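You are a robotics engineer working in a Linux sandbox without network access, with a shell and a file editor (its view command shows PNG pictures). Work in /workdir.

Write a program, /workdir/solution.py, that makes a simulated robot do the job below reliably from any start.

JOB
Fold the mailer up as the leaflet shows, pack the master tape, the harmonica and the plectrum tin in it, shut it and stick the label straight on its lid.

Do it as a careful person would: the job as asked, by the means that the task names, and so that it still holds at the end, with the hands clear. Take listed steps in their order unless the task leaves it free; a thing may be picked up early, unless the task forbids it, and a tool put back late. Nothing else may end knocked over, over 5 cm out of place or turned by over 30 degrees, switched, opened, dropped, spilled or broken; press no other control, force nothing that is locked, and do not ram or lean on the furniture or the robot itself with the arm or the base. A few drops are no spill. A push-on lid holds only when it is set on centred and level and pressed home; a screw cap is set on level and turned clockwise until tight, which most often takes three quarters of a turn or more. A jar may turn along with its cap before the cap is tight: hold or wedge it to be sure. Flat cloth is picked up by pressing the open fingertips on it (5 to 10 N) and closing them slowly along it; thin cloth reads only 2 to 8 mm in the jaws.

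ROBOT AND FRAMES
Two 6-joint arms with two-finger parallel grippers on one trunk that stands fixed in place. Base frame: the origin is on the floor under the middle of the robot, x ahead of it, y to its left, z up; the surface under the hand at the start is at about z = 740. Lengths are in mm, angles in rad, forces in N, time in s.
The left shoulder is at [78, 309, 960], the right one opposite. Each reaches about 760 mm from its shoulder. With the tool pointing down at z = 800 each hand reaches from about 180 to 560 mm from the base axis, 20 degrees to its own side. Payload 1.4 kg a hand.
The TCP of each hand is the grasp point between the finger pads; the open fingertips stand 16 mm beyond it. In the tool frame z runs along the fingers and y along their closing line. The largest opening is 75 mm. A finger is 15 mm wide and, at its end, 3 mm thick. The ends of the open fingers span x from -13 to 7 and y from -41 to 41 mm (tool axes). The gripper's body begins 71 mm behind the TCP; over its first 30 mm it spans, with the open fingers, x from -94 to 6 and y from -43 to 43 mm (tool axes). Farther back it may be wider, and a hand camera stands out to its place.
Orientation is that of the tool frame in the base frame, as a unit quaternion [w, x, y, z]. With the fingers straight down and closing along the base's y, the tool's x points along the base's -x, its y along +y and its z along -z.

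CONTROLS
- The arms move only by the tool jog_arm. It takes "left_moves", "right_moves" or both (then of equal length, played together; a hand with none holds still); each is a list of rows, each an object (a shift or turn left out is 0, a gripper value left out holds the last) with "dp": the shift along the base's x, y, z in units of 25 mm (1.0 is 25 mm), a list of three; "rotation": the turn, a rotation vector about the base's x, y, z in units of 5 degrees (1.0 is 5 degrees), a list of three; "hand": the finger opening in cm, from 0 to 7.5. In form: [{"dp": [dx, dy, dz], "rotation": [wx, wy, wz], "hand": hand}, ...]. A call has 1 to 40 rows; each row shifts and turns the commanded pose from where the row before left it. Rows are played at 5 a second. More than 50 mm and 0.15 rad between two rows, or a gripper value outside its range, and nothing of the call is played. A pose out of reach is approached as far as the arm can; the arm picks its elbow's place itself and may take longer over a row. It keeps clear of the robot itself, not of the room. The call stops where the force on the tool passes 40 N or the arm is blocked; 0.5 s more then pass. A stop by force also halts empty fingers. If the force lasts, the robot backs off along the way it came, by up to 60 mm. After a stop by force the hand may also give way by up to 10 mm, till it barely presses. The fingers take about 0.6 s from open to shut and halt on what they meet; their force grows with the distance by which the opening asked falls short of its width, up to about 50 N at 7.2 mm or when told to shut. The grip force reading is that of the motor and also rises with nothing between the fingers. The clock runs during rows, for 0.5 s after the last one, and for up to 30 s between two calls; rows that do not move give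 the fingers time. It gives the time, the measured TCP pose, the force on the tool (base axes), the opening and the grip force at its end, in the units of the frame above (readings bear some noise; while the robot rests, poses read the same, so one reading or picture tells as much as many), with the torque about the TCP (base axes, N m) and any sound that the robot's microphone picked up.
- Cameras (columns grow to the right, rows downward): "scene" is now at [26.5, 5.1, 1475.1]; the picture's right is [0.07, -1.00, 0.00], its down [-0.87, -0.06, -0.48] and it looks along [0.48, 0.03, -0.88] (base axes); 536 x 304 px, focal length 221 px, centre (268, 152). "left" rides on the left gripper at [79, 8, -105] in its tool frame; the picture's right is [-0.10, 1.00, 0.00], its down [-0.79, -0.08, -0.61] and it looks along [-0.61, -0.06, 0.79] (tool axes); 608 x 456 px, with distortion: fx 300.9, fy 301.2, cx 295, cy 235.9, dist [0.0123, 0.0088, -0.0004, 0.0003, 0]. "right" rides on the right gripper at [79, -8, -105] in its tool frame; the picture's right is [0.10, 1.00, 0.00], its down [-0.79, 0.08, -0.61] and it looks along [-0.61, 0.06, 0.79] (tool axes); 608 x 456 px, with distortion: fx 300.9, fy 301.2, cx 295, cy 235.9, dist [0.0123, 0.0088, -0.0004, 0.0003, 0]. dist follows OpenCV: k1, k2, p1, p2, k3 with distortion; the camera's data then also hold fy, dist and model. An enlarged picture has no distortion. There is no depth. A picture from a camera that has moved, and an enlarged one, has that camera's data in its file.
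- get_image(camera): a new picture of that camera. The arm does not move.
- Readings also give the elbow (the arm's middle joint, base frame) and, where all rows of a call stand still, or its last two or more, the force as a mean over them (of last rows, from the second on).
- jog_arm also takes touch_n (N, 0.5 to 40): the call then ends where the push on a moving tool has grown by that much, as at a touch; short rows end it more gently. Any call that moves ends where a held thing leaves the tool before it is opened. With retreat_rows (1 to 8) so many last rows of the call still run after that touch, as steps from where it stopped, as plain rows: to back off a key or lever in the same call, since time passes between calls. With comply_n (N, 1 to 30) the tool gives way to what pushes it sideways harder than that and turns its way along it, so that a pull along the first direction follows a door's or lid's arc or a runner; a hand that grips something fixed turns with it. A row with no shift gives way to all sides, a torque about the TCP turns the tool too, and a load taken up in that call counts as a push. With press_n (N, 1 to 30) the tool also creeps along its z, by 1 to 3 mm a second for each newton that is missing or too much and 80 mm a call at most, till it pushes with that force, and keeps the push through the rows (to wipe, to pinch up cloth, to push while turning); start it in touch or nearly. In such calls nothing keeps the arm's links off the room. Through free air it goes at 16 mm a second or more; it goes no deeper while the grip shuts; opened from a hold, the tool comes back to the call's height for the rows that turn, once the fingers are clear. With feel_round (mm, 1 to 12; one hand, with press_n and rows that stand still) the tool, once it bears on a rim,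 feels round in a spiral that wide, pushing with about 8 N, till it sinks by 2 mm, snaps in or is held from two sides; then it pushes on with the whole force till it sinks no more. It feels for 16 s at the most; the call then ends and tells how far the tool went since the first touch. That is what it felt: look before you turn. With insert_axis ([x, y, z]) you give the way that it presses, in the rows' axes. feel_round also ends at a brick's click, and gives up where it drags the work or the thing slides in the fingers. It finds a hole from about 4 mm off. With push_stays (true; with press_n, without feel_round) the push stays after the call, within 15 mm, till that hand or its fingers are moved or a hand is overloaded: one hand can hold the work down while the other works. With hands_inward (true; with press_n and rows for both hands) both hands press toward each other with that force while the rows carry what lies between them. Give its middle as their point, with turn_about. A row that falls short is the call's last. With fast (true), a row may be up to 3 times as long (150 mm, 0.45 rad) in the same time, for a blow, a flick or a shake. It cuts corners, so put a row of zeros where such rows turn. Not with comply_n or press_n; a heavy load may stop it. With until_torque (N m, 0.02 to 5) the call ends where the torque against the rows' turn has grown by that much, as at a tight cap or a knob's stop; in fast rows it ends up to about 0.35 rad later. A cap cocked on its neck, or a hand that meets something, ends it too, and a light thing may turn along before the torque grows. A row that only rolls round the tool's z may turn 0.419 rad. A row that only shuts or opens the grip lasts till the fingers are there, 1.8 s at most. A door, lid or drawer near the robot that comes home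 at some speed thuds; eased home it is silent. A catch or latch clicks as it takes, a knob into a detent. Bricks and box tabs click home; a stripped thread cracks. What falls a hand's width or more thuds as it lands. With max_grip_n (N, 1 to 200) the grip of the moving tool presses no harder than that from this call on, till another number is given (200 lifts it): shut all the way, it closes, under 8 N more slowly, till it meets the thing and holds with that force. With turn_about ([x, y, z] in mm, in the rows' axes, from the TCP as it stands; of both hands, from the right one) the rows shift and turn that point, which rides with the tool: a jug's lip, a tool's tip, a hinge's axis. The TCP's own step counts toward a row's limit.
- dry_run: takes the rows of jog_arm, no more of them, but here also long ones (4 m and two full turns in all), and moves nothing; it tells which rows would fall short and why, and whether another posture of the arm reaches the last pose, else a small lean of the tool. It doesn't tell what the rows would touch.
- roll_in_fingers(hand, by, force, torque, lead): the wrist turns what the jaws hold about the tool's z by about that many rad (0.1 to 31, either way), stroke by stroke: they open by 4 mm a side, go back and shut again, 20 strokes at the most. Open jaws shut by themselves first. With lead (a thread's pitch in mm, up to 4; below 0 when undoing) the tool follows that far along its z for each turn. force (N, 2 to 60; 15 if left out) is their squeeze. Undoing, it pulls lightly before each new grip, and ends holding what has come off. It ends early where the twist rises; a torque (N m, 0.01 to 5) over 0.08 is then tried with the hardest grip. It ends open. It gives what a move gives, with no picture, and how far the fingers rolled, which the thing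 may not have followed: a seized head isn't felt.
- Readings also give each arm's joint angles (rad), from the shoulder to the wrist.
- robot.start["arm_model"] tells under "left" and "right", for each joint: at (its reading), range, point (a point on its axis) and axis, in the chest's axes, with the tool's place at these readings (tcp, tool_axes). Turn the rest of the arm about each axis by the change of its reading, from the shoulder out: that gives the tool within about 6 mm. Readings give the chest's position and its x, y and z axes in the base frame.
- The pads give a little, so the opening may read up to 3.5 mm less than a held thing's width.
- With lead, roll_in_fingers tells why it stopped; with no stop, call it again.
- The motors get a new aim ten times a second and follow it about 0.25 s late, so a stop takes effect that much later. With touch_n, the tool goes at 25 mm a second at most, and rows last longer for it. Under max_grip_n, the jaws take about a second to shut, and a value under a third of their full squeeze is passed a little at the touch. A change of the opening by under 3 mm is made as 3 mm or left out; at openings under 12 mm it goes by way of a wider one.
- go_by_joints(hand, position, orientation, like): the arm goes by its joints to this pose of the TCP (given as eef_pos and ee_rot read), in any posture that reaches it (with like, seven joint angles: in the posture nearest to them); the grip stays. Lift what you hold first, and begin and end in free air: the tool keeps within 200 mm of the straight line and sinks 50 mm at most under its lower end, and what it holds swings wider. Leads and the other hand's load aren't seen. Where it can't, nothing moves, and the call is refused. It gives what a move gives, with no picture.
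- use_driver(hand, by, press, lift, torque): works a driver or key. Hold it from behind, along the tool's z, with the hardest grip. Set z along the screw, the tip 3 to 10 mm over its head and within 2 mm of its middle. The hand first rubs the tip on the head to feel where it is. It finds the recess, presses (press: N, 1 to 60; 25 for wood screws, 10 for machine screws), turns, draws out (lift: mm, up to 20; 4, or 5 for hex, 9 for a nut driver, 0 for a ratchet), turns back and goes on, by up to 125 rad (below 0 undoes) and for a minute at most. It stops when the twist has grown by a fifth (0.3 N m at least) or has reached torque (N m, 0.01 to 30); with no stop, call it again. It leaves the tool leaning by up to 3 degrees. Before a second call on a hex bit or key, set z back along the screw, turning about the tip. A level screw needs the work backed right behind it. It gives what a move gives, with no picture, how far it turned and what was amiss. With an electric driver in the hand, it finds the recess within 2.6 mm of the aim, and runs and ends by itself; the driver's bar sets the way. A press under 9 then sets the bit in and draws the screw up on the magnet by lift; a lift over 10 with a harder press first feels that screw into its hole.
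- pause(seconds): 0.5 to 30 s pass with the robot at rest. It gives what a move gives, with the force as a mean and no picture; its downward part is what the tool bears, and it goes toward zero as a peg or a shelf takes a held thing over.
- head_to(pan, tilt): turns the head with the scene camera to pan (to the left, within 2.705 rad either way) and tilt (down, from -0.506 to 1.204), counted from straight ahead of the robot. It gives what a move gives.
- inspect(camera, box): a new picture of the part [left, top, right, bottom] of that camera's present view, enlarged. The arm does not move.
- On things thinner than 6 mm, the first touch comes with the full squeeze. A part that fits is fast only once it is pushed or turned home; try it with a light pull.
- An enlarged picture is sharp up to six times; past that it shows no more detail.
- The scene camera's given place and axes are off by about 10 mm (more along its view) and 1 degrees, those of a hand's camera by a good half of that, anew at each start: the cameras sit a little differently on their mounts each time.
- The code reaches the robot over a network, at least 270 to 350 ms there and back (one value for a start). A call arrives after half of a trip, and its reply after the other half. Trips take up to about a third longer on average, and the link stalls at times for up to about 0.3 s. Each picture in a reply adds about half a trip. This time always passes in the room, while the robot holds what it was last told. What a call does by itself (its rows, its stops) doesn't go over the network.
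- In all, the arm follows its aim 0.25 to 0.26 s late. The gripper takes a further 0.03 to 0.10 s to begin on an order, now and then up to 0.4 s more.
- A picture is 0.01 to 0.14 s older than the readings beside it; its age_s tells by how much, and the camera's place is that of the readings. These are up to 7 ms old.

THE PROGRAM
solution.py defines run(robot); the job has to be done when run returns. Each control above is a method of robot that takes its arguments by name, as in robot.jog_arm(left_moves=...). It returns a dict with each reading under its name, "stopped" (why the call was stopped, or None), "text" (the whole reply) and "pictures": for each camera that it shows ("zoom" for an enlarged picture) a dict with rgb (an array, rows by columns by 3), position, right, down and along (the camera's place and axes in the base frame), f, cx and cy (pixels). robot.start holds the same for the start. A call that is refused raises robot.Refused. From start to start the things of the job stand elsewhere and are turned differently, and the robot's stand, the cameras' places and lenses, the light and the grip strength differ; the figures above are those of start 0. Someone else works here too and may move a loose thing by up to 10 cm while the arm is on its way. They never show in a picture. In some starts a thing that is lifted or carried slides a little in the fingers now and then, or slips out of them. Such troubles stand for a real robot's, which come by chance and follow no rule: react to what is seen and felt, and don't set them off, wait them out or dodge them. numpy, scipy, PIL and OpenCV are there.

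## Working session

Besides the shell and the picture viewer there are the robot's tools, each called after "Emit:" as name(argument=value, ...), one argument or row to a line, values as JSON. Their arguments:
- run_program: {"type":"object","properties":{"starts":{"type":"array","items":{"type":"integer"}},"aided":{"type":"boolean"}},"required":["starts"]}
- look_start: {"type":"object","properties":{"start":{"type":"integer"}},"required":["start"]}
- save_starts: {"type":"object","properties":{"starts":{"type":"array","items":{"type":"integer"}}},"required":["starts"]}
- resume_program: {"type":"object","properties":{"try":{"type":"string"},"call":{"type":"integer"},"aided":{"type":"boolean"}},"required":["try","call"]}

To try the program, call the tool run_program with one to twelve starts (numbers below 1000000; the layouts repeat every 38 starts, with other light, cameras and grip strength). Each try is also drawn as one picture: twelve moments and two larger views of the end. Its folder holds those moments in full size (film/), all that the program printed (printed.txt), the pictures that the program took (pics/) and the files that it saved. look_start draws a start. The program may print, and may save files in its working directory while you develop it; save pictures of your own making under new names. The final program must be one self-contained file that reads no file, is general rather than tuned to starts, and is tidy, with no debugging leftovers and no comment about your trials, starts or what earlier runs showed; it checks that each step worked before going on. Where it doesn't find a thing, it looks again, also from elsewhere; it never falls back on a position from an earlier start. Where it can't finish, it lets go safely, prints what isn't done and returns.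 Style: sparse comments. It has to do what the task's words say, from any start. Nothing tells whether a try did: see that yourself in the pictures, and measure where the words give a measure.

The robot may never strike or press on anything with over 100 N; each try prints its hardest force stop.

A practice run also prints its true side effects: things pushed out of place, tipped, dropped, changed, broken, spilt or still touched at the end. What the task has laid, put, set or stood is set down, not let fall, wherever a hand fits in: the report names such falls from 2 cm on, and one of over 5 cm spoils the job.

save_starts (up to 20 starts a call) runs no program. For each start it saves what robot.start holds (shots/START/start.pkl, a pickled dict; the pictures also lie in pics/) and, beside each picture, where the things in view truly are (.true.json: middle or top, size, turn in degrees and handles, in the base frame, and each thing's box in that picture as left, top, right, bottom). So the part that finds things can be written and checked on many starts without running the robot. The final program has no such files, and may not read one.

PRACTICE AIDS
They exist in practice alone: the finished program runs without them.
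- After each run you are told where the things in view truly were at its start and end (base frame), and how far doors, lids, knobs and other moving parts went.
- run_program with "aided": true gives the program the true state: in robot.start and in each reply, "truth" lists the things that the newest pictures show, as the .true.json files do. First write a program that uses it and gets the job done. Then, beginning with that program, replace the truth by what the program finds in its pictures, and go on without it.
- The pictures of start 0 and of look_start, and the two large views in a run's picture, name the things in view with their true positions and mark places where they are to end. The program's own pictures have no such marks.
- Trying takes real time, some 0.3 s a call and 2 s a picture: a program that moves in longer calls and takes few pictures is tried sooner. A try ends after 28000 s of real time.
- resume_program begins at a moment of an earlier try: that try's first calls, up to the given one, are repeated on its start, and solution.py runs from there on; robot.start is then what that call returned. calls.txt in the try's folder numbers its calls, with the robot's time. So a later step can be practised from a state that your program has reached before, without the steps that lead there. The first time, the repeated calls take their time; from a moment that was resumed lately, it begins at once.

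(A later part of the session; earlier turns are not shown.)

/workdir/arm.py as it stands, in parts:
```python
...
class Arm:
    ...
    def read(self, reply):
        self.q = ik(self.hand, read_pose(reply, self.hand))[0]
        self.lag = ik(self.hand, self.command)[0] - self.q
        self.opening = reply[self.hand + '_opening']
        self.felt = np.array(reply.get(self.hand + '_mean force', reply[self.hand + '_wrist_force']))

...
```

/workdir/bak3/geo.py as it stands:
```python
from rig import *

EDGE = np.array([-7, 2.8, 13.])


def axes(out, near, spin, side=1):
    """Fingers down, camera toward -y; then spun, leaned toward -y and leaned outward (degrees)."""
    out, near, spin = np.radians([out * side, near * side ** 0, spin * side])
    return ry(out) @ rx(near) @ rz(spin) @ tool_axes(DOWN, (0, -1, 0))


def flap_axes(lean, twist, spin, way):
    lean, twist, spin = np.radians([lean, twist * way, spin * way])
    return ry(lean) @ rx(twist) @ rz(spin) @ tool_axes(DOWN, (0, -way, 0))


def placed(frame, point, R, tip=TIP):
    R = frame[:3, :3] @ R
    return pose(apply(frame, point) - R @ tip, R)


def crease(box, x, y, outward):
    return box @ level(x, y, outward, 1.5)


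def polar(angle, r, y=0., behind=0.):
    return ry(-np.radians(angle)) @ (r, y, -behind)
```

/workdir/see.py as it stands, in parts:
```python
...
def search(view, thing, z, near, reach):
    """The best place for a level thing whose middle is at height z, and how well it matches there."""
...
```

```bash
cd /workdir && diff bak3/task.py task.py; cat cal.py geo.py
```

```text
2a3,4
> ROLL = [(22, 52, 40, 50, 1), (45, 48, 74, 50, 1), (70, 37, 74, 52, 1.5), (90, 28, 68, 52, 2), (112, 17, 58, 47, 1), (135, 10, 44, 42, -1), (158, 4, 26, 38, -3), (178, 0, 11, 38, -3)]
> 
38c40
<         if abs(r - reach) < 10:
---
>         if abs(r - reach) < 10 and abs(table) < 7:
169a172,179
> def side_wall(a, *angles):
>     return {name + a.hand[0].upper(): angle for name, angle in zip(('outer', 'top', 'inner', 'fear', 'bear'), angles)}
> 
> 
> def side_angles(m, a):
>     return [m.angles.get(name, 0) for name in side_wall(a, 0, 0, 0)]
> 
> 
171c181,182
<     F, way = side_frame(m, a), -a.side
---
>     """Stand the wall up, then let one finger roll its inner half over while the other backs the outer half."""
>     F, way, (outer, top, inner) = side_frame(m, a), -a.side, side_angles(m, a)
173,184c184,199
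<     go(rig, m, a, over_edge(F, way, 145.4, 0), 0)
<     get_under(rig, a, F, way, 145.4, 0, 0)
<     sweep(rig, a, F, way, [(28, 134, 0, 58, 24, .5), (48, 128, y, 62, 22, .8), (70, 124, y, 60, 22, 1), (90, 121, y, 54, 25, 1)], speed=14)
< 
<     def jaws(angle, lean, opening, r=50):
<         """The inner fingertip on the inner wall, which has turned by this angle from the upright."""
<         top = polar(90, 71) + polar(90 + angle / 2, 6.8)
<         return placed(F, top + polar(90 + angle, r, y, 1.5), flap_axes(lean, 25, 0, way), (1, way * opening / 2, 16))
<     steps = [(22, 52, 40), (45, 48, 74), (70, 37, 74), (90, 28, 68), (112, 17, 58), (135, 10, 46), (158, 4, 29), (178, 0, 11)]
<     rig.move({a: [jaws(*s) for s in steps]}, grip={a: [s[2] for s in steps]},
<              push={a: [DOWN * np.interp(s[0], (45, 90, 135, 178), (1, 2, 2, 0)) for s in steps]}, speed=7, spin=4)
<     rig.grip(a, 0, 4)
---
>     m.doubts = [side_wall(a, *angles) for angles in ((0, 0, 0), (40, 0, 0), (48, 0, 75), (52, 35, 70), (90, 90, 90))]
> 
>     def jaws(angle, lean, opening, r, _):
>         ridge = polar(90, 71) + polar(90 + angle / 2, 6.8)
>         return placed(F, ridge + polar(90 + angle, r, y, 1.5), flap_axes(lean, 25, 0, way), (1, way * opening / 2, 16))
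>     steps = ROLL
>     if top + inner < 40:
>         go(rig, m, a, over_edge(F, way, 145.4, 0), 0)
>         get_under(rig, a, F, way, 145.4, 0, outer)
>         sweep(rig, a, F, way, [(28, 134, 0, 58, 24, .5), (48, 128, y, 62, 22, .8), (70, 124, y, 60, 22, 1), (90, 121, y, 54, 25, 1)], speed=14)
>     else:
>         steps = steps[2:]
>         go(rig, m, a, pose(100 * F[:3, 0]) @ jaws(*steps[0]), 74)
>     rig.move({a: [jaws(*s) for s in steps]}, grip={a: [s[2] for s in steps]}, push={a: [DOWN * s[4] for s in steps]}, speed=7, spin=4)
>     log('rolled', a.opening, rig.angles())
>     rig.grip(a, 0, 4, max_grip_n=20)
186c201,202
<     m.angles.update({k + a.hand[0].upper(): 90 for k in ('outer', 'top', 'inner', 'fear', 'bear')})
---
>     if a.opening < 5:
>         raise Failed('the %s wall is not in the jaws' % a.hand)
198c214
<     for _ in range(3):
---
>     for _ in range(2):
201c217,218
<         rig.grip(a, 0, 4)
---
>         rig.grip(a, 0, 5, max_grip_n=30)
>         log('again', a.opening, rig.angles())
205,206c222,223
<         for lean in (0, -4, -8, -8) * 3:
<             rig.move({a: astride(m, a, 9, lean)}, push={a: DOWN * 18}, speed=5, rest=3)
---
>         for lean in (0, -4, -8, -8) * 9:
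>             rig.move({a: astride(m, a, 9, lean)}, push={a: DOWN * 18}, speed=5, rest=2)
212c229,230
<             m.angles.update(front=86, back=86)
---
>             m.angles.update(side_wall(a, 90, 90, 90, 90, 90), front=86, back=86)
>             m.doubts = []
216a235,253
> def over_wall(m, a):
>     return pose(m.T[:3, :3] @ (0, -55, 90)) @ astride(m, a, 14)
> 
> 
> def take_wall(rig, m, a):
>     go(rig, m, a, over_wall(m, a), 34, rest=1)
>     confirm(rig, m)
>     rig.move({a: astride(m, a, 14)}, speed=12, rest=1)
>     rig.grip(a, 0, 4)
>     a.contact = RAIL
> 
> 
> def leave_wall(rig, m, a):
>     rig.move({a: astride(m, a, 14)}, push={a: 0 * UP}, speed=8)
>     a.contact = TIP
>     rig.grip(a, 34, 2)
>     rig.move({a: over_wall(m, a)}, speed=20)
> 
> 
217a255,256
>     if a.contact is not RAIL:
>         take_wall(rig, m, a)
221c260
<     rig.move({a: astride(m, a, 9)}, push={a: DOWN * 16}, rest=1)
---
>     rig.move({a: astride(m, a, 9)}, push={a: DOWN * 13}, rest=1)
231c270
<     start = m.angles['back'] - 13
---
>     start = m.angles['back'] - 21
233c272
<     rig.move({a: [at(start, 15), at(start), at(80), at(95)]}, push={a: [0 * UP, 0 * UP, -m.T[:3, 1], -3 * m.T[:3, 1]]}, speed=8, rest=8)
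---
>     rig.move({a: [at(start, 15), at(start), at(80), at(96)]}, push={a: [0 * UP, 0 * UP, -1.5 * m.T[:3, 1], -3.8 * m.T[:3, 1]]}, speed=8, rest=8)
243c282
<     start = m.angles['front'] - 14
---
>     start = m.angles['front'] - 22
from plan import *


def calibrate_head(rig, m):
    """Fit the head camera and the flat blank to each other."""
    box, uv = m.T, rig.head.project(m.points())
    lo, hi = np.maximum(uv.min(0) - 8, 0), np.minimum(uv.max(0) + 8, rig.head.size)
    mid = (lo[1] + hi[1]) / 2
    views = [rig.look('scene', (lo[0], top, hi[0], bottom)) for top, bottom in ((lo[1], mid), (mid, hi[1]))]
    x, _, good, total = fit(views, lambda x: (box @ level(*x[:3], 0), {}, [v.T @ nudge(x[3:]) for v in views]),
                            [30, 30, 10, 6, 6, 10, .7, .7, .7], (30, 20, 12, 8, 5, 3, 3))
    log('head', x, good, total)
    if good < .6 * total or good < 150:
        return False
    rig.head_fix, rig.head.T, m.T = rig.head_fix @ nudge(x[3:]), rig.head.T @ nudge(x[3:]), box @ level(*x[:3], 0)
    return True


def viewing_pose(target, distance, R):
    return pose(np.array(target) - R @ (np.array([79, 0, -105]) + distance * np.array([-.61, 0, .79])), R)


def sight_blank(rig, a, box):
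    view = rig.look(a.hand)
    A = view.T @ inv(a.mount)
    x, C, good, total = fit([view], lambda x: (box, {}, [A @ nudge(x) @ a.mount]), [12] * 3 + [4] * 3,
                            (40, 30, 20, 10, 6, 4, 3, 3) if len(a.sightings) < 2 else (24, 14, 8, 4, 3, 3))
    log('sight', a.hand, x, good, total)
    if good > .6 * total and good > 90:
        a.sightings.append((a.q, a.slack, A @ nudge(x), np.linalg.cholesky(C + np.diag([.3] * 3 + [.07] * 3) ** 2)))
        refit_arm(a)


def sight_fingers(rig, a):
    """Find the open fingertips in the hand's own picture: that ties the camera to them."""
    view = rig.look(a.hand, (165, 160, 425, 290))
    points, ways = [], []
    for s in (-1, 1):
        edge = (np.array([(6, 5.7, -6), (6, 2.5, 14.5), (6, 0, 16), (-4, 0, 16), (-24, 0, -4)]) + (0, a.opening / 2, 0)) * (1, s, 1)
        for i, n in ((0, 8), (2, 4), (3, 8)):
            points += [edge[i] + (edge[i + 1] - edge[i]) * t for t in np.linspace(.2, .8, n)]
            ways += [unit(edge[i + 1] - edge[i]) * s] * n
    points, ways = np.array(points), np.array(ways)
    light, x = np.log(view.smooth.mean(-1) + 6), np.zeros(6)

    def pixels(x, p=points):
        return view.project(p, a.mount @ nudge(x * MODEL_SIGMA[12:18]))

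    def misses(x):
        return np.sum((pixels(x) - seen) * n, 1)
    for reach in (36, 24, 14, 8, 4, 4):
        uv = pixels(x)
        d = pixels(x, points + ways) - uv
        n = d[:, ::-1] * (-1, 1) / np.linalg.norm(d, axis=1, keepdims=True)
        steps = np.arange(-reach - 2, reach + 2.1, .5)
        profile = view.sample(light, uv[:, None] + steps[:, None] * n[:, None])
        rise = np.minimum(profile[:, 6:-2] - profile[:, 2:-6], 1) * (profile[:, :-8] < view.wood[2] - .35)
        seen, keep = uv + steps[4:-4][rise.argmax(1), None] * n, rise.max(1) > .12
        for _ in range(3):
            weights = keep / (2 + 8 * (misses(x) / reach) ** 2)
            x = least_squares(lambda x: np.r_[misses(x) * weights, x], x).x
    keep &= np.abs(misses(x)) < 2.5
    log('fingers', a.hand, x * MODEL_SIGMA[12:18], keep.sum(), len(keep))
    if keep.mean() > .8:
        a.fingers = (view.f, view.c, points[keep], seen[keep], n[keep])
        a.model[12:18] = x * MODEL_SIGMA[12:18]


def refit_arm(a):
    def errors(y):
        m = MODEL_MEAN + y * MODEL_SIGMA
        out = [y]
        if a.fingers:
            f, c, points, seen, n = a.fingers
            p = apply(inv(a.lens(m)), points)
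            out.append(np.sum((p[:, :2] / p[:, 2:] * f + c - seen) * n, 1) / 4)
        for q, way, seen, L in a.sightings:
            E = inv(seen) @ a.true_pose(q, way, m) @ a.lens(m) @ inv(a.mount)
            out.append(np.linalg.solve(L, np.r_[E[:3, 3], np.degrees(rotvec(E[:3, :3]))]))
        return np.concatenate(out)
    before = a.at
    result = least_squares(errors, (a.model - MODEL_MEAN) / MODEL_SIGMA, loss='soft_l1', f_scale=2.5, max_nfev=6)
    a.model = MODEL_MEAN + result.x * MODEL_SIGMA
    a.aim = a.at @ inv(before) @ a.aim
    return result.cost


def calibrate_arm(rig, m, a):
    """Look at the flat blank from many postures and fit the arm's errors."""
    centre, tree = apply(m.T, (0, 30, 0)), cKDTree(obstacles(rig))
    away = unit(centre - (60, 300 * a.side, TABLE))
    a.sightings = []
    for lean, tilt, roll, distance in ((0, 0, 0, 300), (10, 30, -50, 240), (-35, 20, -80, 230), (-40, -30, 10, 200),
                                       (0, -35, 70, 230), (-25, 10, 95, 220), (5, 40, 30, 230), (-5, -10, -30, 190),
                                       (-45, 35, 40, 210), (-20, -35, -70, 230)):
        for shrink, short in sorted(product((1, .8, .6, .4), (0, 50, 100, 150, 200)), key=lambda o: o[1] / 240 - o[0]):
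            R = rz(np.arctan2(away[1], away[0])) @ rot((0, 1, 0), lean * shrink) @ rot((1, 0, 0), tilt * shrink) @ rot(UP, roll * shrink)
            T = viewing_pose(centre - short * away, distance, R @ tool_axes(DOWN, (-1, 0, 0)))
            T[2, 3] += max(0, TABLE + 110 - apply(T, hand_points(0))[:, 2].min())
            if room_at(tree, a, T, margin=30) > 15 and (T[:3, :3] @ (-.61, 0, .79))[2] < -.55:
                go(rig, m, a, T, 0 if a.fingers else 75, rest=1)
                if not a.fingers:
                    sight_fingers(rig, a)
                sight_blank(rig, a, m.T)
                break
    go(rig, m, a, park_pose(a), rest=1)
    log('arm', a.hand, len(a.sightings), refit_arm(a), a.model[:18])
    return len(a.sightings) >= 5


def refine(m, views, free, slop):
    k = 3 + len(free)

    def state(x):
        angles = {**m.angles, **{n: m.angles.get(n, 0) + d for n, d in zip(free, x[3:])}}
        return m.T @ level(*x[:3], 0), angles, [v.T @ nudge(x[k + 6 * i:]) for i, v in enumerate(views)]
    loose = [s for i in range(len(views)) for s in ([1.5] * 3 + [.4] * 3 if i else [1] * 3 + [.1] * 3)]
    x, C, good, total = fit(views, state, [*slop, *free.values(), *loose], (30, 20, 12, 7, 4, 3))
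    m.T, m.angles, _ = state(x)
    log('locate', m.T[:2, 3], yaw_of(m.T), {n: round(m.angles[n]) for n in free}, 'moved', x[:3], 'sd', np.sqrt(np.diag(C))[:k], good, total)
    return good / max(total, 40)


def sight_mailer(rig, guesses, free, slop, hands):
    """The guess that fits new pictures best, and the share of its outline that shows in them."""
    views = [rig.zoom(np.vstack([g.points() for g in guesses])), *map(rig.look, hands)]
    return max(((g, refine(g, views, free, slop)) for g in guesses), key=lambda o: o[1])


def locate(rig, m, free=None, slop=(8, 8, 3), hands=HANDS, rivals=()):
    """Fit the mailer's place and the angles of the free panels, which may also stand as in the rivals. Returns how far it was off."""
    for again in range(3):
        start = Mailer(m.T, m.angles)
        if again:
            for a in rig.arms * (again - 1):
                go(rig, m, a, park_pose(a), rest=1)
            seek(rig.look('scene'), start, 150, 60)
        seen, share = sight_mailer(rig, [Mailer(start.T, {**m.angles, **r}) for r in ({}, *rivals)], free or {}, slop, hands)
        if share > .5:
            moved = seen.distance(m.T)
            m.T, m.angles = seen.T, seen.angles
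            log('   truth', rig.truth.get('mailer', {}).get('centre'), rig.truth.get('mailer', {}).get('yaw'), rig.angles())
            return moved
    raise Failed('the mailer could not be made out')


def confirm(rig, m):
    """With the hands poised over it, the mailer has to be where it was."""
    if not isinstance(rig, Rehearsal):
        seen, share = sight_mailer(rig, [Mailer(m.T, m.angles)], {}, (8, 8, 3), HANDS)
        if share < .35 or seen.distance(m.T) > 18:
            raise Failed('the mailer is no longer where it was')


def slide(rig, m, end, poses):
    for a, p in poses.items():
        go(rig, m, a, raised(p[0], 70), 0, rest=1)
    confirm(rig, m)
    drag(rig, poses)
    m.T = end
    stand_by(rig, m, *poses)
    locate(rig, m, slop=(20, 20, 8))


def slide_blank(rig, m, goal):
    slide(rig, m, *press_spots(rig, m, slide_path(rig, m, goal)))


def slide_by_floor(rig, m, goal):
    path = [m.T, *slide_path(rig, m, goal)[:7]]
    touch = inv(m.T) @ tip_pose(apply(m.T, (0, -5, 2)), hand_axes(rig.left, 42))
    slide(rig, m, path[-1], {rig.left: [T @ touch for T in path]})
from rig import *

EDGE = np.array([-7, 2.8, 13.])


def flap_axes(lean, twist, spin, way):
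    """Fingers down and closing across a crease; then spun, twisted along the crease and leaned outward (degrees)."""
    lean, twist, spin = np.radians([lean, twist * way, spin * way])
    return ry(lean) @ rx(twist) @ rz(spin) @ tool_axes(DOWN, (0, -way, 0))


def placed(frame, point, R, tip=TIP):
    R = frame[:3, :3] @ R
    return pose(apply(frame, point) - R @ tip, R)


def crease(box, x, y, outward):
    return box @ level(x, y, outward, 1.5)


def polar(angle, r, y=0., behind=0.):
    return ry(-np.radians(angle)) @ (r, y, -behind)
```

```bash
cd /workdir && cat lid.py pack.py label.py
```

```text
from task import *


def lid_frame(m):
    """At the lid's hinge: x to the right, y along the lid, z toward its inner side."""
    return m.T @ panel_poses(m.angles)['lid'] @ pose((0, 127.2, .5))


def lid_grasp(m, back=0):
    way = np.array([np.cos(np.radians(25)), -np.sin(np.radians(25)), 0])
    return placed(lid_frame(m), np.array([-55, 48, 0]) - back * way, tool_axes(way, (0, -1, 0)))


def pinch_lid(rig, m):
    L = rig.left
    go(rig, m, L, lid_grasp(m, 95), 45, rest=1)
    confirm(rig, m)
    rig.move({L: lid_grasp(m)}, speed=15, rest=1)
    rig.grip(L, 0, 4)
    log('lid pinch', L.opening, rig.angles())
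    check_pinch(L, 'lid')


def fold_tuck(rig, m):
    L, R = rig.arms
    F = lid_frame(m) @ pose((0, 110, 0))

    def at(angle, r=52, behind=2, x=25):
        y, _, z = polar(angle, r, 0, behind)
        return tip_pose(apply(F, (x, y, z)), hand_axes(R, np.interp(angle, (0, 90), (45, 30)), np.interp(angle, (0, 45, 90, 130), (4, 4, 20, 45)), 20), (6, 0, 16))

    def push(angle, force):
        y, _, z = polar(angle + 90, force)
        return F[:3, :3] @ (0, y, z)
    go(rig, m, R, at(0, 58, 15, 105), 0)
    rig.move({R: at(0, 52, 14)}, speed=15)
    steps = [(0, 0), (12, 3), (28, 5), (45, 5), (70, 4), (90, 4), (108, 4)]
    rig.move({R: [at(angle) for angle, _ in steps]}, push={R: [push(*s) for s in steps], L: [-push(*s) for s in steps]}, speed=9, rest=20)
    log('tuck', rig.angles())
    rig.move({R: [at(85), at(60), at(45), at(35, 80, 20)]}, push={R: [push(85, 1), 0 * UP], L: 0 * UP}, speed=15)
    m.angles['tuck'] = 61
    log('tuck', rig.angles())


def fold_wing(rig, m, a, give):
    """Fold a wing in; its crease gives forward by up to so many mm."""
    way, other = -a.side, rig.arms[a is rig.left]

    def at(angle, r=44, behind=2, u=62):
        lean, twist, spin = (np.interp(angle, (0, 30, 60, 115, 154), v) for v in ((64, 64, 62, 62, 66), (14, 36, 34, 30, 34), (0, 0, -3, -17, -26)))
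        x, _, z = polar(angle, r, 0, behind + max(0, twist - angle) * .4)
        F = lid_frame(m) @ pose((0, 0, give * np.interp(angle, (0, 25, 95, 125, 155), (0, .85, 1, .3, -.8))))
        return tip_pose(apply(F, ((72.3 + x) * way, u, z)), side_frame(m, a)[:3, :3] @ flap_axes(lean, twist, spin, way), (6, 0, 16))

    def push(angle, force):
        x, _, z = polar(angle + 82, force)
        return lid_frame(m)[:3, :3] @ (x * way, 0, z)
    go(rig, m, a, at(0, 95, 12, 80), 0)
    rig.move({a: [at(0, 80, 12, 70), at(0, 44, 8)]}, speed=15)
    steps = [(0, 0), (12, 1.5), (28, 2.5), (45, 3), (70, 3.5), (95, 3.5), (120, 3.5), (140, 3.5), (156, 3.5)]
    brace = other.push
    rig.move({a: [at(angle) for angle, _ in steps]}, push={a: [push(*s) for s in steps], other: [brace - .7 * push(*s) for s in steps]}, speed=8, rest=20)
    log('wing', rig.angles())
    rig.move({a: [at(120), at(95), at(70), at(30, 90, 0, 70)]}, push={a: [push(120, 1), 0 * UP], other: brace}, speed=15)
    m.angles['wing' + a.hand[0].upper()] = 85
    log('wing', rig.angles())


def front_grasp(m, a, back=0):
    T = placed(crease(m.T, 0, -56.5, -90), polar(m.angles['front'], 46, -30 * a.side), flap_axes(3, 42, 0, a.side))
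    return T @ pose((0, 0, -back))


def pinch_front(rig, m, a):
    go(rig, m, a, front_grasp(m, a, 55), 36, rest=1)
    confirm(rig, m)
    rig.move({a: front_grasp(m, a)}, speed=12, rest=1)
    rig.grip(a, 0, 3)
    check_pinch(a, 'front wall')
    rig.move({}, push={a: DOWN * 6}, rest=1)
    log('front pinch', a.opening, rig.angles())


def release(rig, a, opening, back):
    rig.move({}, push={a: 0 * UP}, grip={a: opening}, rest=2)
    rig.move({a: a.aim @ pose((0, 0, -back))}, speed=20)


def hold_wall_top(rig, m, a):
    """One fingertip presses on the side wall's top; the other, against its outer face, keeps it on the rim."""
    def at(x, z):
        return placed(side_frame(m, a), (x, 8 * a.side, z), flap_axes(50, 5, 0, -a.side), (1, -a.side * 4.5, 16))
    go(rig, m, a, at(25, 90), 9, rest=1)
    confirm(rig, m)
    rig.move({a: [at(10, 73), at(-5, 73)]}, speed=6, rest=1)
    rig.move({a: at(-5, 71)}, push={a: DOWN * 18}, rest=1)
    log('top', rig.angles())


def shut_lid(rig, m):
    """With the jaws over the lid's front edge, one finger brings the lid down and the other steers the tuck flap in."""
    L = rig.left

    def point(angle, r, behind=0.):
        z, _, y = polar(angle, r, 0, behind)
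        return np.array([0, -y, z])

    def jaws(tip, lean, y):
        return placed(m.T, tip + (5, 58, 72.5), rx(np.radians(lean)) @ ry(-.7) @ tool_axes(DOWN, (-1, 0, 0)), (5, y, 16))

    def on_tuck(lid, tuck, lean, r, on_flap, on_lid=0):
        return jaws(point(lid, 110) + point(lid + tuck, r, 2), lean, -24), m.T[:3, :3] @ (point(lid + tuck + 90, on_flap) + point(lid + 90, on_lid))

    def on_lid(lid, u, lean, force):
        return jaws(point(lid, u, 2), lean, 24), m.T[:3, :3] @ point(lid + 90, force)
    steps = [on_tuck(0, 38, 22, 35, 0), on_tuck(0, 61, 16, 33, 0), on_tuck(5, 72, 10, 33, .8), on_tuck(9, 86, 5, 33, 2), on_tuck(8, 97, 0, 33, 2.7), on_tuck(7, 106, 0, 35, 3),
             on_tuck(15, 109, 2, 40, 2.8, 1.5), on_tuck(22, 111, 4, 41, 2.8, 2.5), on_tuck(30, 112, 7, 41, 2.8, 2.8), on_tuck(38, 113, 10, 41, 2.8, 3), on_tuck(45, 114, 14, 40, 2.8, 3),
             on_tuck(52, 114, 17, 39, 2.8, 3), on_tuck(59, 114, 20, 37, 2.8, 3), on_tuck(66, 114, 24, 35, 2.8, 3), on_tuck(71, 114, 26, 33, 2.8, 3)]
    go(rig, m, L, pose(m.T[:3, :3] @ (-20, 0, 20)) @ steps[0][0], 48)
    rig.lead(L, steps, speed=8, spin=4)
    steps = [on_lid(73, 76, 12, 3.5), on_lid(81, 82, 3, 4), on_lid(90, 88, -3, 6)]
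    for T, push in steps:
        rig.move({L: T}, push={L: push}, speed=8, spin=4)
        log(apply(L.at, TIP) - apply(L.aim, TIP), rig.angles())
    rig.move({}, push={L: DOWN * 9}, rest=15); log(rig.angles())
    m.angles.update(lid=90, tuck=88, wingL=90, wingR=90)
    let_go(rig, L, raised(L.aim, 70)); log(rig.angles())
from lid import *

CORNER = np.array([6, 0, 16.])
LYING = TABLE + 12


def grasp_of(thing):
    """The hand in the frame of a thing that it holds across its width."""
    lean = 15 if thing is HARMONICA else 35
    return tip_pose((0, 0, 1.5 - thing.size[2] / 2), ry(-np.radians(lean)) @ tool_axes(DOWN, (-1, 0, 0)), CORNER)


def round_tray(rig, m):
    return np.vstack([m.cloud(), obstacles(rig, 'tray')])


def facing(rig, tree, thing, T):
    """The room for taking a thing, and its frame, end for end if that suits the hand better."""
    def room(T):
        G = T @ grasp_of(thing)
        return min(ROOM, *(room_at(tree, rig.right, P, thing.size[1] + 20) for P in (G, backed(G, 75), raised(G, 45))))
    return max(((room(F), F) for F in (T, T @ level(0, 0, 180, 0))), key=lambda o: o[0] + (o[1][:2, 0] @ unit(T[:2, 3] - (60, -300))))


def pull_tray(rig, m, grasp, goal):
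    R, start = rig.right, rig.tray
    go(rig, m, R, backed(start @ grasp, 50), 22)
    rig.move({R: [backed(start @ grasp, 15), start @ grasp]}, push={R: [0 * UP, DOWN]}, speed=9, rest=1)
    rig.grip(R, 0, 3)
    check_pinch(R, 'rim of the tray')
    if rig.tray_home is None:
        rig.tray_home = start
    rig.move({R: goal @ grasp}, speed=10, spin=3, rest=2)
    note_tray(rig, goal)
    rig.grip(R, 18, 2)
    rig.move({R: backed(goal @ grasp, 50)}, push={R: 0 * UP}, speed=15)


def plan_tray(rig, m, goals, things=()):
    """To which of the (cost, pose) goals the tray should go for these things on it to be in reach, and how to hold it on the way."""
    start = rig.tray

    def work(rig, m, grasp, goal):
        outline = apply(goal, filled(corners(TRAY)))
        if len(goals) > 1:
            rig.note(min(on_table(rig, goal[:3, 3]) - 50, outline[:, 0].min() - 160, rig.tree.query(outline)[0].min()))
        for thing, T in things:
            rig.note(facing(rig, rig.tree, thing, goal @ inv(start) @ T)[0])
        pull_tray(rig, m, grasp, goal)
    grasps = [(lean / 8, tip_pose((0, 147.5 * end, -2.5), rz(turn) @ ry(-np.radians(lean)) @ tool_axes(DOWN, (-1, 0, 0)), CORNER))
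              for end, turn, lean in product((-1, 1), (0, np.pi), (0, 25))]
    options = [(a + b, (grasp, goal)) for (a, grasp), (b, goal) in product(grasps, goals)]
    return choose(rig, m, work, options, round_tray(rig, m))


def tray_shifts(rig, xs, ys, best=(0, 0)):
    return [(np.hypot(x - best[0], y - best[1]) / 15, pose((x, y, 0)) @ rig.tray) for x, y in product(xs, ys)]


def within_reach(rig, m, thing, T):
    """The thing's frame for taking it; the tray is pulled first if the hand has no room where it lies."""
    room, T = facing(rig, cKDTree(round_tray(rig, m)), thing, T)
    log('reach', thing.name, room)
    if room < 12 and np.all(np.abs(apply(inv(rig.tray), T[:3, 3])[:2]) < (70, 150)):
        (grasp, goal), better = plan_tray(rig, m, tray_shifts(rig, range(-180, 121, 20), range(-90, 121, 30)), [(thing, T)])
        log('tray', (goal - rig.tray)[:2, 3], better)
        if better > room + 3:
            T = goal @ inv(rig.tray) @ T
            pull_tray(rig, m, grasp, goal)
            return facing(rig, cKDTree(round_tray(rig, m)), thing, T)[1]
    return T


def pick(rig, m, thing, T):
    R, grasp = rig.right, grasp_of(thing)
    for _ in range(4):
        T = within_reach(rig, m, thing, T)
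        go(rig, m, R, backed(T @ grasp, 75), 75, rest=1)
        seen, found = spot(masked(rig.look('right'), m), thing, LYING, T[:3, 3], 130)
        seen = seen @ level(0, 0, 180 * (seen[:3, 0] @ T[:3, 0] < 0), 0)
        shift, T = gap(seen, T), seen
        log('item', np.array(shift), rig.truth.get(thing.name, {}).get('centre'))
        if not found:
            raise Failed('the %s is no longer where it was' % thing.name)
        if shift[0] < 18 and shift[1] < 12:
            break
    rig.move({R: [backed(T @ grasp, 45), backed(T @ grasp, 25)]}, grip={R: min(75, thing.size[1] + 26)}, speed=15)
    rig.move({R: T @ grasp}, speed=8, rest=1)
    rig.grip(R, 0, 6, max_grip_n=25)
    check_grip(R, thing)
    R.load, R.source = apply(inv(grasp), filled(corners(thing))), R.aim
    rig.move({R: [raised(T @ grasp, z) for z in (12, 45)]}, speed=12, rest=1)
    log('grip', R.opening)
    check_grip(R, thing)


def check_grip(a, thing):
    if a.opening < 10:
        raise Failed('the %s is not in the hand' % thing.name)


def put_in(rig, m, thing):
    """Lower the thing into the middle of the mailer until it rests on what is there."""
    R, height = rig.right, sum(t.size[2] for t in m.contents)
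    place = level(0, 3, 90, 3 + height + thing.size[2] / 2)
    if thing is HARMONICA:
        place = level(0, 4, 180, 6 + height + thing.size[2] / 2) @ pose((0, 0, 0), rot((1, 0, 0), -15))

    def at(z, y=0):
        return m.T @ pose((0, y, z)) @ place @ grasp_of(thing)
    above = 88 - height
    go(rig, m, R, at(above + 10, -25), rest=1)
    check_grip(R, thing)
    confirm(rig, m)
    rig.move({R: [at(above), at(25)]}, speed=12, rest=1)
    for z in range(0, -height - 15, -4):
        rig.move({R: at(z)}, speed=6, rest=1)
        log('down', z, R.at[2, 3] - R.aim[2, 3], R.opening, [rig.truth.get(thing.name, {}).get(k) for k in ('centre', 'yaw', 'tilt', 'foot_top_z')])
        if R.at[2, 3] - R.aim[2, 3] > 4:
            break
    check_grip(R, thing)
    R.load = R.load[:0]
    rig.move({R: at(z + 3)}, grip={R: R.opening + 10}, rest=3, max_grip_n=200)
    rig.move({R: [at(20), at(above), at(above + 10, -25)]}, speed=14)


def shows_inside(rig, m, thing):
    """How well the thing matches what the head sees in the mailer."""
    view = rig.zoom(apply(m.T, block((-85, 85), (-58, 58), (0, 72))))
    height = sum(t.size[2] for t in m.contents) + thing.size[2] / 2
    T, match = search(view, thing._replace(inside=dict(thing.inside, teal=-.5), ring=thing.inside if thing is HARMONICA else {}), TABLE + height, m.T[:3, 3], 45)
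    log('inside', thing.name, (inv(m.T) @ T)[:3, 3], yaw_of(inv(m.T) @ T), match)
    return match
from pack import *


def bent(angle):
    """The label's near end, turned up about the feeder's lip."""
    return pose((0, -15, 0), rx(-np.radians(angle))) @ pose((0, 15, 0))


def label_grasp(slant, flip):
    """The hand in the frame of the label's near end."""
    return tip_pose((0, -30, 0), rz(np.radians(slant)) @ tool_axes((0, 1, 0), (flip, 0, 0)))


def label_place(box):
    return box @ level(21, -1, 0, 71)


def confirm_label(rig, m):
    if not isinstance(rig, Rehearsal):
        T, found = spot(masked(rig.zoom(apply(rig.label, block((-150, 150), (-150, 150), (0,))), 0), m), LABEL, TABLE + 75, rig.label[:3, 3], 120)
        log('label at', T[:2, 3] - rig.label[:2, 3], wrap(yaw_of(T) - yaw_of(rig.label), 180), found)
        if found and (gap(T, rig.label)[0] > 15 or abs(wrap(yaw_of(T) - yaw_of(rig.label), 180)) > 12):
            raise Failed('the label is no longer where it was')


def take_label(rig, m, grasp, pitch):
    L = rig.left

    def at(y, z):
        return rig.label @ pose((0, y, z)) @ bent(pitch) @ grasp
    go(rig, m, L, at(-35, -2), 40, rest=1)
    confirm_label(rig, m)
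    rig.move({L: [at(-15, -2), at(2, -2)]}, speed=7, rest=1)
    rig.move({L: at(0, 0)}, grip={L: 0}, rest=4)
    rig.move({L: [at(0, 12), at(8, 36), at(8, 75), at(-20, 100)]}, speed=7)
    L.load, L.source = apply(inv(grasp) @ bent(8), filled(corners(LABEL))), at(0, 2)


def plan_label(rig, m):
    """How to hold the label, and how steeply at the feeder and at the lid."""
    def work(rig, m, grasp, up, down):
        take_label(rig, m, grasp, up)
        rig.move({rig.left: [label_place(m.T) @ pose((0, y, z)) @ bent(down) @ grasp for y, z in ((15, 65), (2, 13), (-35, 9), (-55, 35))]})
    options = [(abs(slant) / 8 + abs(up - 25) / 3 + abs(down - 25) / 3, (label_grasp(slant, flip), up, down))
               for slant, flip, up, down in product(range(-50, 31, 5), (-1, 1), (15, 25, 35, 45), (20, 25, 35))]
    plan, room = choose(rig, m, work, options, np.vstack([m.cloud(), obstacles(rig, 'feeder')]))
    log('label plan', plan[0][:3, 2], plan[0][0, 0], plan[1:], room)
    return plan


def lay_label(rig, m, grasp, pitch):
    L, R = rig.arms
    touch = 75 * np.sin(np.radians(pitch + 7))

    def at(y, z):
        return label_place(m.T) @ pose((0, y, z)) @ bent(pitch) @ grasp
    ahead = 75 - 75 * np.cos(np.radians(pitch + 7))
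    go(rig, m, L, at(ahead, touch + 20), rest=1)
    for _ in range(2):
        view = rig.zoom(apply(label_place(m.T), block((-70, 70), (-70, 70), (0, 60))), 0)
        held = L.at @ inv(grasp)
        T, share = fit_block(view, LABEL, lambda x: held @ level(*x[:3], 0) @ bent(8 + x[3]), (8, 4, 6, 2))
        slip = inv(held) @ T
        log('held label', slip[:3, 3], yaw_of(slip), share, T[:3, 3], yaw_of(T), rig.truth.get('label'))
        if share < .5:
            raise Failed('the label is not in the hand')
        grasp = inv(level(*slip[:2, 3], yaw_of(slip), 0)) @ grasp
        rig.move({L: at(ahead, touch + 20)}, speed=8, rest=1)
    L.load = L.load[:0]
    rig.move({L: [at(ahead, touch), at(ahead * .55, touch * .65), at(2, 13)]}, speed=5, rest=1)
    rest = tip_pose(apply(label_place(m.T), (3, 30, 0)), hand_axes(R, 35, 0, 70))
    go(rig, m, R, raised(rest, 45), 0)
    hold(rig, R, rest, 6)
    rig.move({L: at(2, 16)}, grip={L: 12}, rest=3)
    rig.move({L: [at(-12, 11), at(-35, 9), at(-55, 35)]}, speed=6)
    stand_by(rig, m, L)
    let_go(rig, R, raised(rest, 40))


def press_label(rig, m):
    R = rig.right

    def at(y, z=0):
        return tip_pose(apply(label_place(m.T), (0, y, z)), m.T[:3, :3] @ rz(np.pi / 2) @ hand_axes(R, 0, 15))
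    go(rig, m, R, at(30, 40), 28)
    for y in (30, 0, -30):
        hold(rig, R, at(y), 8)
        rig.move({}, rest=4, push={R: R.push})
        let_go(rig, R, at(y, 14))
    rig.move({R: at(-30, 50)})


def label_on_lid(rig, m):
    T, found = spot(rig.zoom(m.points()), LABEL, TABLE + 72, m.T[:3, 3], 60)
    log('label', (inv(m.T) @ T)[:3, 3], yaw_of(inv(m.T) @ T), found)
    return inv(m.T) @ T if found else None
```

```bash
cd /workdir && cat arm.py dev2.py; cat lg.sh ends.sh
```

```text
from model import *
from functools import lru_cache

TABLE = 740.
HANDS = ('left', 'right')
FRICTION = np.radians([.35, .37, .34, .59, .65, .61])
LOAD_FRICTION = np.radians([.094, .094, .1, .33, .6, .5])
SAG = np.radians([0, .023, .033, 0, 0, 0])
STIFFNESS = np.array([80., 80., 80., 10., 10., 10.])
STRAIN = 74
DELAY = np.array([.3, .3, .3, .75, .75, .75])
FINGER = [(16, -4, 2.5), (-8, -28, 6), (-35, -54, 19), (-49, -78, 27), (-51, -93, 28), (-66, -93, 28)]
TIP, RAIL = np.array([1., 0, 16]), np.array([6., 0, -66])
MODEL_MEAN = np.r_[np.zeros(18), 0, 0, .08, .3, .3, .1, -.15, -.08, -.03, 0, -.05, -.07]
MODEL_SIGMA = np.r_[[10] * 3, 1, 1, 1.5, 1.5, 1, 1, 3, 2, 2, 4, 4, 10, [.5] * 3, .02, .05, .08, .15, .15, .1, [.1] * 6]


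def block(x, y, z):
    return np.array([(a, b, c) for a in x for b in y for c in z], float)


BALL = np.vstack([np.eye(3), -np.eye(3), block(*[(-.58, .58)] * 3)])


def hand_parts(opening):
    """Convex pieces of the gripper and its camera, in the tool frame."""
    parts = []
    for s in (-1, 1):
        cuts = [block((x, 6), (s * opening / 2, s * (opening / 2 + t)), (z,)) for z, x, t in FINGER]
        parts += [np.vstack(pair) for pair in zip(cuts, cuts[1:])]
    return parts + [block((-94, 6), (-44, 44), (-66, -86)), block((-73, -15), (-29, 29), (-86, -140)),
                    block((-94, -70), (-16, 16), (-86, -104)), block((-20, 70), (-12, 12), (-113, -123)),
                    block((66, 98), (-22, 22), (-102, -134))]


def filled(part, step=20):
    """Points throughout a piece that is given by its eight corners."""
    p = part.reshape(2, 2, 2, 3)
    for axis in range(3):
        a, b = np.moveaxis(p, axis, 0)
        p = np.moveaxis(np.linspace(a, b, int(np.abs(b - a).max() / step) + 2), 0, axis)
    return p.reshape(-1, 3)


@lru_cache(None)
def hand_points(opening):
    return np.vstack([filled(p) for p in hand_parts(opening)])


def arm_points(hand, q, opening):
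    points, _, T = chain(hand, q)
    spine = [*points[1:5], apply(T, (-44, 0, -140))]
    links = [np.linspace(a, b, n)[:, None] + r * BALL for a, b, n, r in zip(spine, spine[1:], (8, 9, 3, 3), (45, 42, 38, 33))]
    return np.vstack([apply(T, hand_points(round(opening)))] + [p.reshape(-1, 3) for p in links])


def gravity_torque(points, axes, T):
    masses = ((1, (points[1] + points[2]) / 2, 1.4), (2, (points[2] + points[3]) / 2, 1.), (3, points[4], .45),
              (4, points[5], .4), (5, apply(T, (-30, 0, -100)), .8))
    out = np.zeros(6)
    for last, c, m in masses:
        d = c - points[:last + 1]
        out[:last + 1] += .00981 * m * (d[:, 0] * axes[:last + 1, 1] - d[:, 1] * axes[:last + 1, 0])
    return out


def between(A, B, t):
    return pose(A[:3, 3] + t * (B[:3, 3] - A[:3, 3]), turn(t * rotvec(B[:3, :3] @ A[:3, :3].T)) @ A[:3, :3])


def gap(A, B):
    return np.linalg.norm(A[:3, 3] - B[:3, 3]), np.degrees(np.linalg.norm(rotvec(A[:3, :3] @ B[:3, :3].T)))


def read_pose(reply, hand):
    w = reply[hand + '_ee_rot']
    return pose(reply[hand + '_eef_pos'], Rot.from_quat([*w[1:], w[0]]).as_matrix())


class Arm:
    """One arm: what its motors read, where that truly puts the hand, and what to command."""
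    load, contact = np.zeros((0, 3)), TIP

    def __init__(self, hand, reply):
        self.hand, self.side = hand, SIDE[hand]
        self.model = MODEL_MEAN.copy()
        self.command = read_pose(reply, hand)
        self.mount = inv(self.command) @ View(reply['pictures'][hand]).T
        self.read(reply)
        self.grip = self.opening
        self.way = np.zeros(6)
        self.aim = self.at
        self.push = np.zeros(3)
        self.sightings, self.fingers, self.lost = [], None, False

    def read(self, reply):
        self.q = ik(self.hand, read_pose(reply, self.hand))[0]
        self.lag = ik(self.hand, self.command)[0] - self.q
        self.opening = reply[self.hand + '_opening']
        self.felt = np.array(reply.get(self.hand + '_mean force', reply[self.hand + '_wrist_force']))

    def true_pose(self, q, way, model=None):
        m = self.model if model is None else model
        off = m[6:12] + m[18:24] * gravity_torque(*chain(self.hand, q)) + m[24:] * way
        centre = pose((380, 0, 800))
        return centre @ nudge(m[:6]) @ inv(centre) @ chain(self.hand, q + np.radians(off))[2]

    @property
    def slack(self):
        return np.clip(np.degrees(self.lag) / .4, -1, 1)

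    @property
    def at(self):
        return self.true_pose(self.q, self.slack)

    def lens(self, model=None):
        return self.mount @ nudge((self.model if model is None else model)[12:18])

    def joints_for(self, T, way=0):
        N = T
        for _ in range(3):
            q, margin = ik(self.hand, N)
            N = N @ inv(self.true_pose(q, way)) @ T if margin > -.3 and np.allclose(chain(self.hand, q)[2], N, atol=1) else N
        return ik(self.hand, N)

    def margin(self, T):
        return self.joints_for(T)[1]

    def yielding(self, q, force, way=0):
        """How far each motor has to be driven past q for the joints to move this way and the hand to push with this force."""
        points, axes, T = chain(self.hand, q)
        torque, weight = np.cross(axes, apply(T, self.contact) - points) @ force / 1000, gravity_torque(points, axes, T)
        torque *= STRAIN / max(STRAIN, np.linalg.norm(self.compliance(q, 0 * TIP, self.contact) @ force))
        return torque / STIFFNESS + way * (FRICTION + LOAD_FRICTION * np.abs(torque - weight)) - SAG * weight

    def compliance(self, q, point=TIP, contact=TIP):
        """How far a point of the hand gives to a force on the contact, in mm/N."""
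        points, axes, T = chain(self.hand, q)
        moved, pushed = (np.cross(axes, apply(T, p) - points) for p in (point, contact))
        return moved.T @ (pushed / STIFFNESS[:, None]) / 1000

    def rows(self, poses, pushes):
        """Commanded poses that lead the joints' friction and delay, so that the hand itself follows the given ones."""
        path, drive = [self.q], []
        for T, push in zip(poses, pushes):
            q = self.joints_for(T, self.way)[0]
            self.way = np.clip(self.way + (q - path[-1]) / np.radians(.12), -1, 1)
            path.append(q)
            drive.append(q + self.yielding(q, push, self.way))
        for i in range(len(drive) - 1):
            drive[i] += DELAY * (path[i + 2] - path[i]) / 2
        return [chain(self.hand, np.clip(u, Q_LOW + .004, Q_HIGH - .004))[2] for u in drive]

    def links(self):
        points, _, _ = chain(self.hand, self.q)
        shift = self.at[:3, 3] - chain(self.hand, self.q)[2][:3, 3]
        return [np.vstack([points[i] + shift + r * BALL, points[i + 1] + shift + r * BALL])
                for i, r in ((1, 50), (2, 62), (3, 62), (4, 50))]
import pickle, os, time, sys
import rig as R_
from rig import *
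np.set_printoptions(precision=1, suppress=True, linewidth=200)
def log(*a):
    f=sys._getframe(1)
    if type(f.f_locals.get('rig')).__name__=='Rehearsal': return
    with open('log.txt', 'a') as f: print(*[round(float(x),2) if isinstance(x,(float,np.floating)) else x for x in a], file=f)
R_.log=log
SHORT={'mailer front wall':'front','mailer back wall':'back','mailer lid':'lid','mailer tuck flap':'tuck'}
for s_,n_ in (('left','L'),('right','R')):
    for a_,b_ in (('outer wall','outer'),('wall top','top'),('inner wall','inner'),('front ear','fear'),('back ear','bear'),('lid wing','wing')): SHORT[f'mailer {s_} {a_}']=b_+n_
def rundir(run):
    import glob
    return f'/workdir/runs/{run}' if os.path.isdir(f'/workdir/runs/{run}') else sorted(glob.glob(f'/workdir/runs/{run}*'))[-1]
class DevRig(Rig):
    def __init__(self, robot):
        self.n=0; self.rec=[]; self.truth={t['name']:t for t in robot.start.get('truth',[])}; self.views=[]
        super().__init__(robot)
    def call(self,name,**k):
        r=super().call(name,**k); self.n+=1
        for t in r.get('truth',[]): self.truth[t['name']]=dict(t,n=self.n)
        if r.get('stopped'): log('STOPPED',self.n,r['stopped'])
        if name=='jog_arm':
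            for l in r['text'].split('\n'):
                if not l.startswith(('stops so far','stopped in','truth','time','left_','right_','chest','head','left joints','right joints')): log('  TEXT',self.n,l[:200])
        return r
    def look(self,*a,**k):
        v=super().look(*a,**k)
        self.views.append(dict(n=self.n,cam=a[0],T=v.T.copy(),f=v.f,c=v.c,k=v.k,rgb=v.rgb,hidden=v.hidden,wood=v.wood,truth=dict(self.truth),arms=[(x.at,x.opening,x.q) for x in self.arms]))
        return v
    def play(self,*a,**k):
        try: super().play(*a,**k)
        finally: self.note()
    def note(self):
        import check
        A=[check.arm_balls(x.hand,x.at,x.opening) for x in self.arms]; d=check.ball_gap(A[0][0],A[1][0]); mg=[np.degrees(min((x.q-Q_LOW).min(),(Q_HIGH-x.q).min())) for x in self.arms]
        if d<30 or min(mg)<4: log('  TIGHT',self.n,'hands',round(d),'joint margins',np.array(mg))
        self.rec.append(dict(n=self.n,t=self.reply['time'],arms=[dict(q=x.q,lag=x.lag,at=x.at,aim=x.aim,felt=x.felt,push=x.push,way=x.way,cmd=x.command) for x in self.arms],reply={a:b for a,b in self.reply.items() if a not in('pictures','truth')}))
    def show(self,a,tag=''):
        log(tag,self.n,a.hand[0],'tip',apply(a.at,TIP),'err',apply(a.at,TIP)-apply(a.aim,TIP),'lag',np.degrees(a.lag),'F',a.felt,'open',a.opening)
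    def watch(self,tag): self.look('left')
    def angles(self):
        return ' '.join(f"{SHORT[n]}={t['now']}" for n, t in sorted(self.truth.items()) if 'now' in t and n in SHORT and t.get('n',0)>=self.n-1 and abs(t['now'])>.15)
    def dump(self):
        pickle.dump(self.rec,open('rec.pkl','wb')); pickle.dump(self.views,open('views.pkl','wb'))
    def checkpoint(self,tag,**extra):
        d={k:v for k,v in self.__dict__.items() if k not in('robot','rec','views')}
        pickle.dump((d,extra),open(f'cp_{tag}.pkl','wb')); log('CHECKPOINT',tag,'call',self.n,'t',self.reply['time'])
    @classmethod
    def restore(cls,robot,run,tag):
        import glob
        d,extra=pickle.load(open(rundir(run)+f'/cp_{tag}.pkl','rb'))
        self=cls.__new__(cls); self.__dict__.update(d); self.robot=robot; self.rec=[]; self.views=[]
        for a in self.arms: a.lost=a.contact is TIP or np.allclose(a.contact,TIP); a.contact=TIP if a.lost else RAIL
        extra['m'].doubts=[]
        if run[:3]<='076': self.tray_home=None; self.clicks=d.get('clicks',0)
        return self,extra
def load_view(d):
    v=View(dict(rgb=d['rgb'],position=d['T'][:3,3],right=d['T'][:3,0],down=d['T'][:3,1],along=d['T'][:3,2],f=d['f'][0],fy=d['f'][1],cx=d['c'][0]+.5,cy=d['c'][1]+.5,dist=d['k']))
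    v.hidden=d['hidden']; v.wood=d.get('wood'); return v

def tool_at(box,point,z,x,tip=TIP):
    R=box[:3,:3]@tool_axes(z,x)
    return pose(apply(box,point)-R@np.array(tip,float),R)
#!/bin/bash
d=runs/$1; [ -n "$1" -a -d $d ] || d=$(ls -d runs/${1}* | tail -1); echo $d; grep -v ^travel $d/log.txt | sed -E 's/ (fear|bear|outer|top|inner)[LR]=[-0-9.]+//g'
#!/bin/bash
# ends.sh RUN N: last N log lines of each start
for d in runs/${1}*; do echo "#### $d"; grep -v '^travel' $d/log.txt | grep -v '^sight' | tail -${2:-4} | cut -c1-${3:-230}; done
```

```bash
cd /workdir && for d in runs/076*; do echo "### $d"; python3 - "$d" <<'E'
import sys,re
L=open(sys.argv[1]+'/log.txt').read().split('\n')
out=[];sec=None;nl=0
for l in L:
    if l.startswith('== '):
        sec=l[3:]
        if sec=='left': break
    if sec in('back','front','right'):
        k=l.split()[0] if l.split() else ''
        if k=='latch': nl+=1; last=l; continue
        if k in('truth','rocked','held','pinch','ear','straight','under','squeezed','sweep'):
            b=re.search(r'back=([-\d.]+)',l); f=re.search(r'front=([-\d.]+)',l)
            if b:
                s=f"{float(b.group(1)):.0f}/{float(f.group(1)) if f else 0:.0f}"
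                if not out or not out[-1].endswith(s): out.append(k[:4]+':'+s)
print(' '.join(out[-22:]),'| presses',nl)
E
done
```

```text
### runs/076_start0
unde:2/0 swee:55/0 swee:140/0 swee:81/0 trut:76/0 rock:66/0 held:66/15 swee:66/136 swee:66/81 pinc:66/87 ear:68/70 ear:55/70 stra:85/70 stra:81/70 swee:81/92 swee:81/81 sque:82/82 | presses 10
### runs/076_start12
unde:2/0 swee:56/0 swee:141/0 swee:81/0 trut:77/0 rock:67/0 held:66/15 swee:67/137 swee:67/81 pinc:66/88 ear:68/70 ear:54/70 stra:89/70 stra:85/70 swee:85/92 swee:85/82 unde:82/82 swee:81/82 sque:82/82 | presses 7
### runs/076_start14
unde:2/0 swee:55/0 swee:141/0 swee:81/0 rock:66/0 held:66/17 swee:66/141 swee:66/84 pinc:66/87 ear:68/71 ear:53/71 stra:82/71 stra:78/71 swee:78/92 swee:78/84 swee:77/84 sque:79/84 | presses 36
### runs/076_start18
unde:2/0 swee:56/0 swee:142/0 swee:82/0 trut:76/0 rock:67/0 held:66/16 swee:66/134 swee:66/80 pinc:67/87 ear:70/72 ear:55/72 stra:87/72 stra:83/72 swee:82/92 swee:82/80 sque:82/82 | presses 9
### runs/076_start21
unde:2/0 swee:55/0 swee:140/0 swee:81/0 trut:75/0 rock:66/0 held:65/16 swee:66/142 swee:66/85 pinc:66/86 ear:68/73 ear:57/73 stra:90/73 stra:81/73 swee:81/92 swee:81/85 sque:82/85 | presses 3
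### runs/076_start25
unde:2/0 swee:56/0 swee:141/0 swee:82/0 trut:77/0 rock:66/0 held:66/14 swee:66/141 swee:66/84 trut:66/0 pinc:66/87 ear:69/73 ear:55/73 stra:89/73 stra:82/73 swee:82/92 swee:82/84 swee:81/84 sque:82/84 | presses 3
### runs/076_start3
unde:2/0 swee:55/0 swee:141/0 swee:82/0 trut:75/0 rock:66/0 held:66/16 swee:66/138 swee:66/82 pinc:66/87 ear:68/71 ear:53/71 stra:91/71 stra:88/71 swee:88/92 swee:88/83 unde:88/82 sque:87/82 | presses 2
### runs/076_start30
 | presses 0
### runs/076_start33
unde:2/0 swee:56/0 swee:142/0 swee:82/0 trut:77/0 held:66/14 swee:66/143 swee:66/85 trut:66/0 pinc:66/87 ear:68/73 ear:58/73 stra:89/73 stra:82/73 swee:82/92 swee:82/85 | presses 2
### runs/076_start9
unde:2/0 swee:55/0 swee:142/0 swee:82/0 held:66/15 swee:66/142 swee:66/84 pinc:66/87 ear:68/73 ear:56/73 stra:90/73 stra:82/73 swee:82/92 swee:82/85 sque:83/84 | presses 2
```

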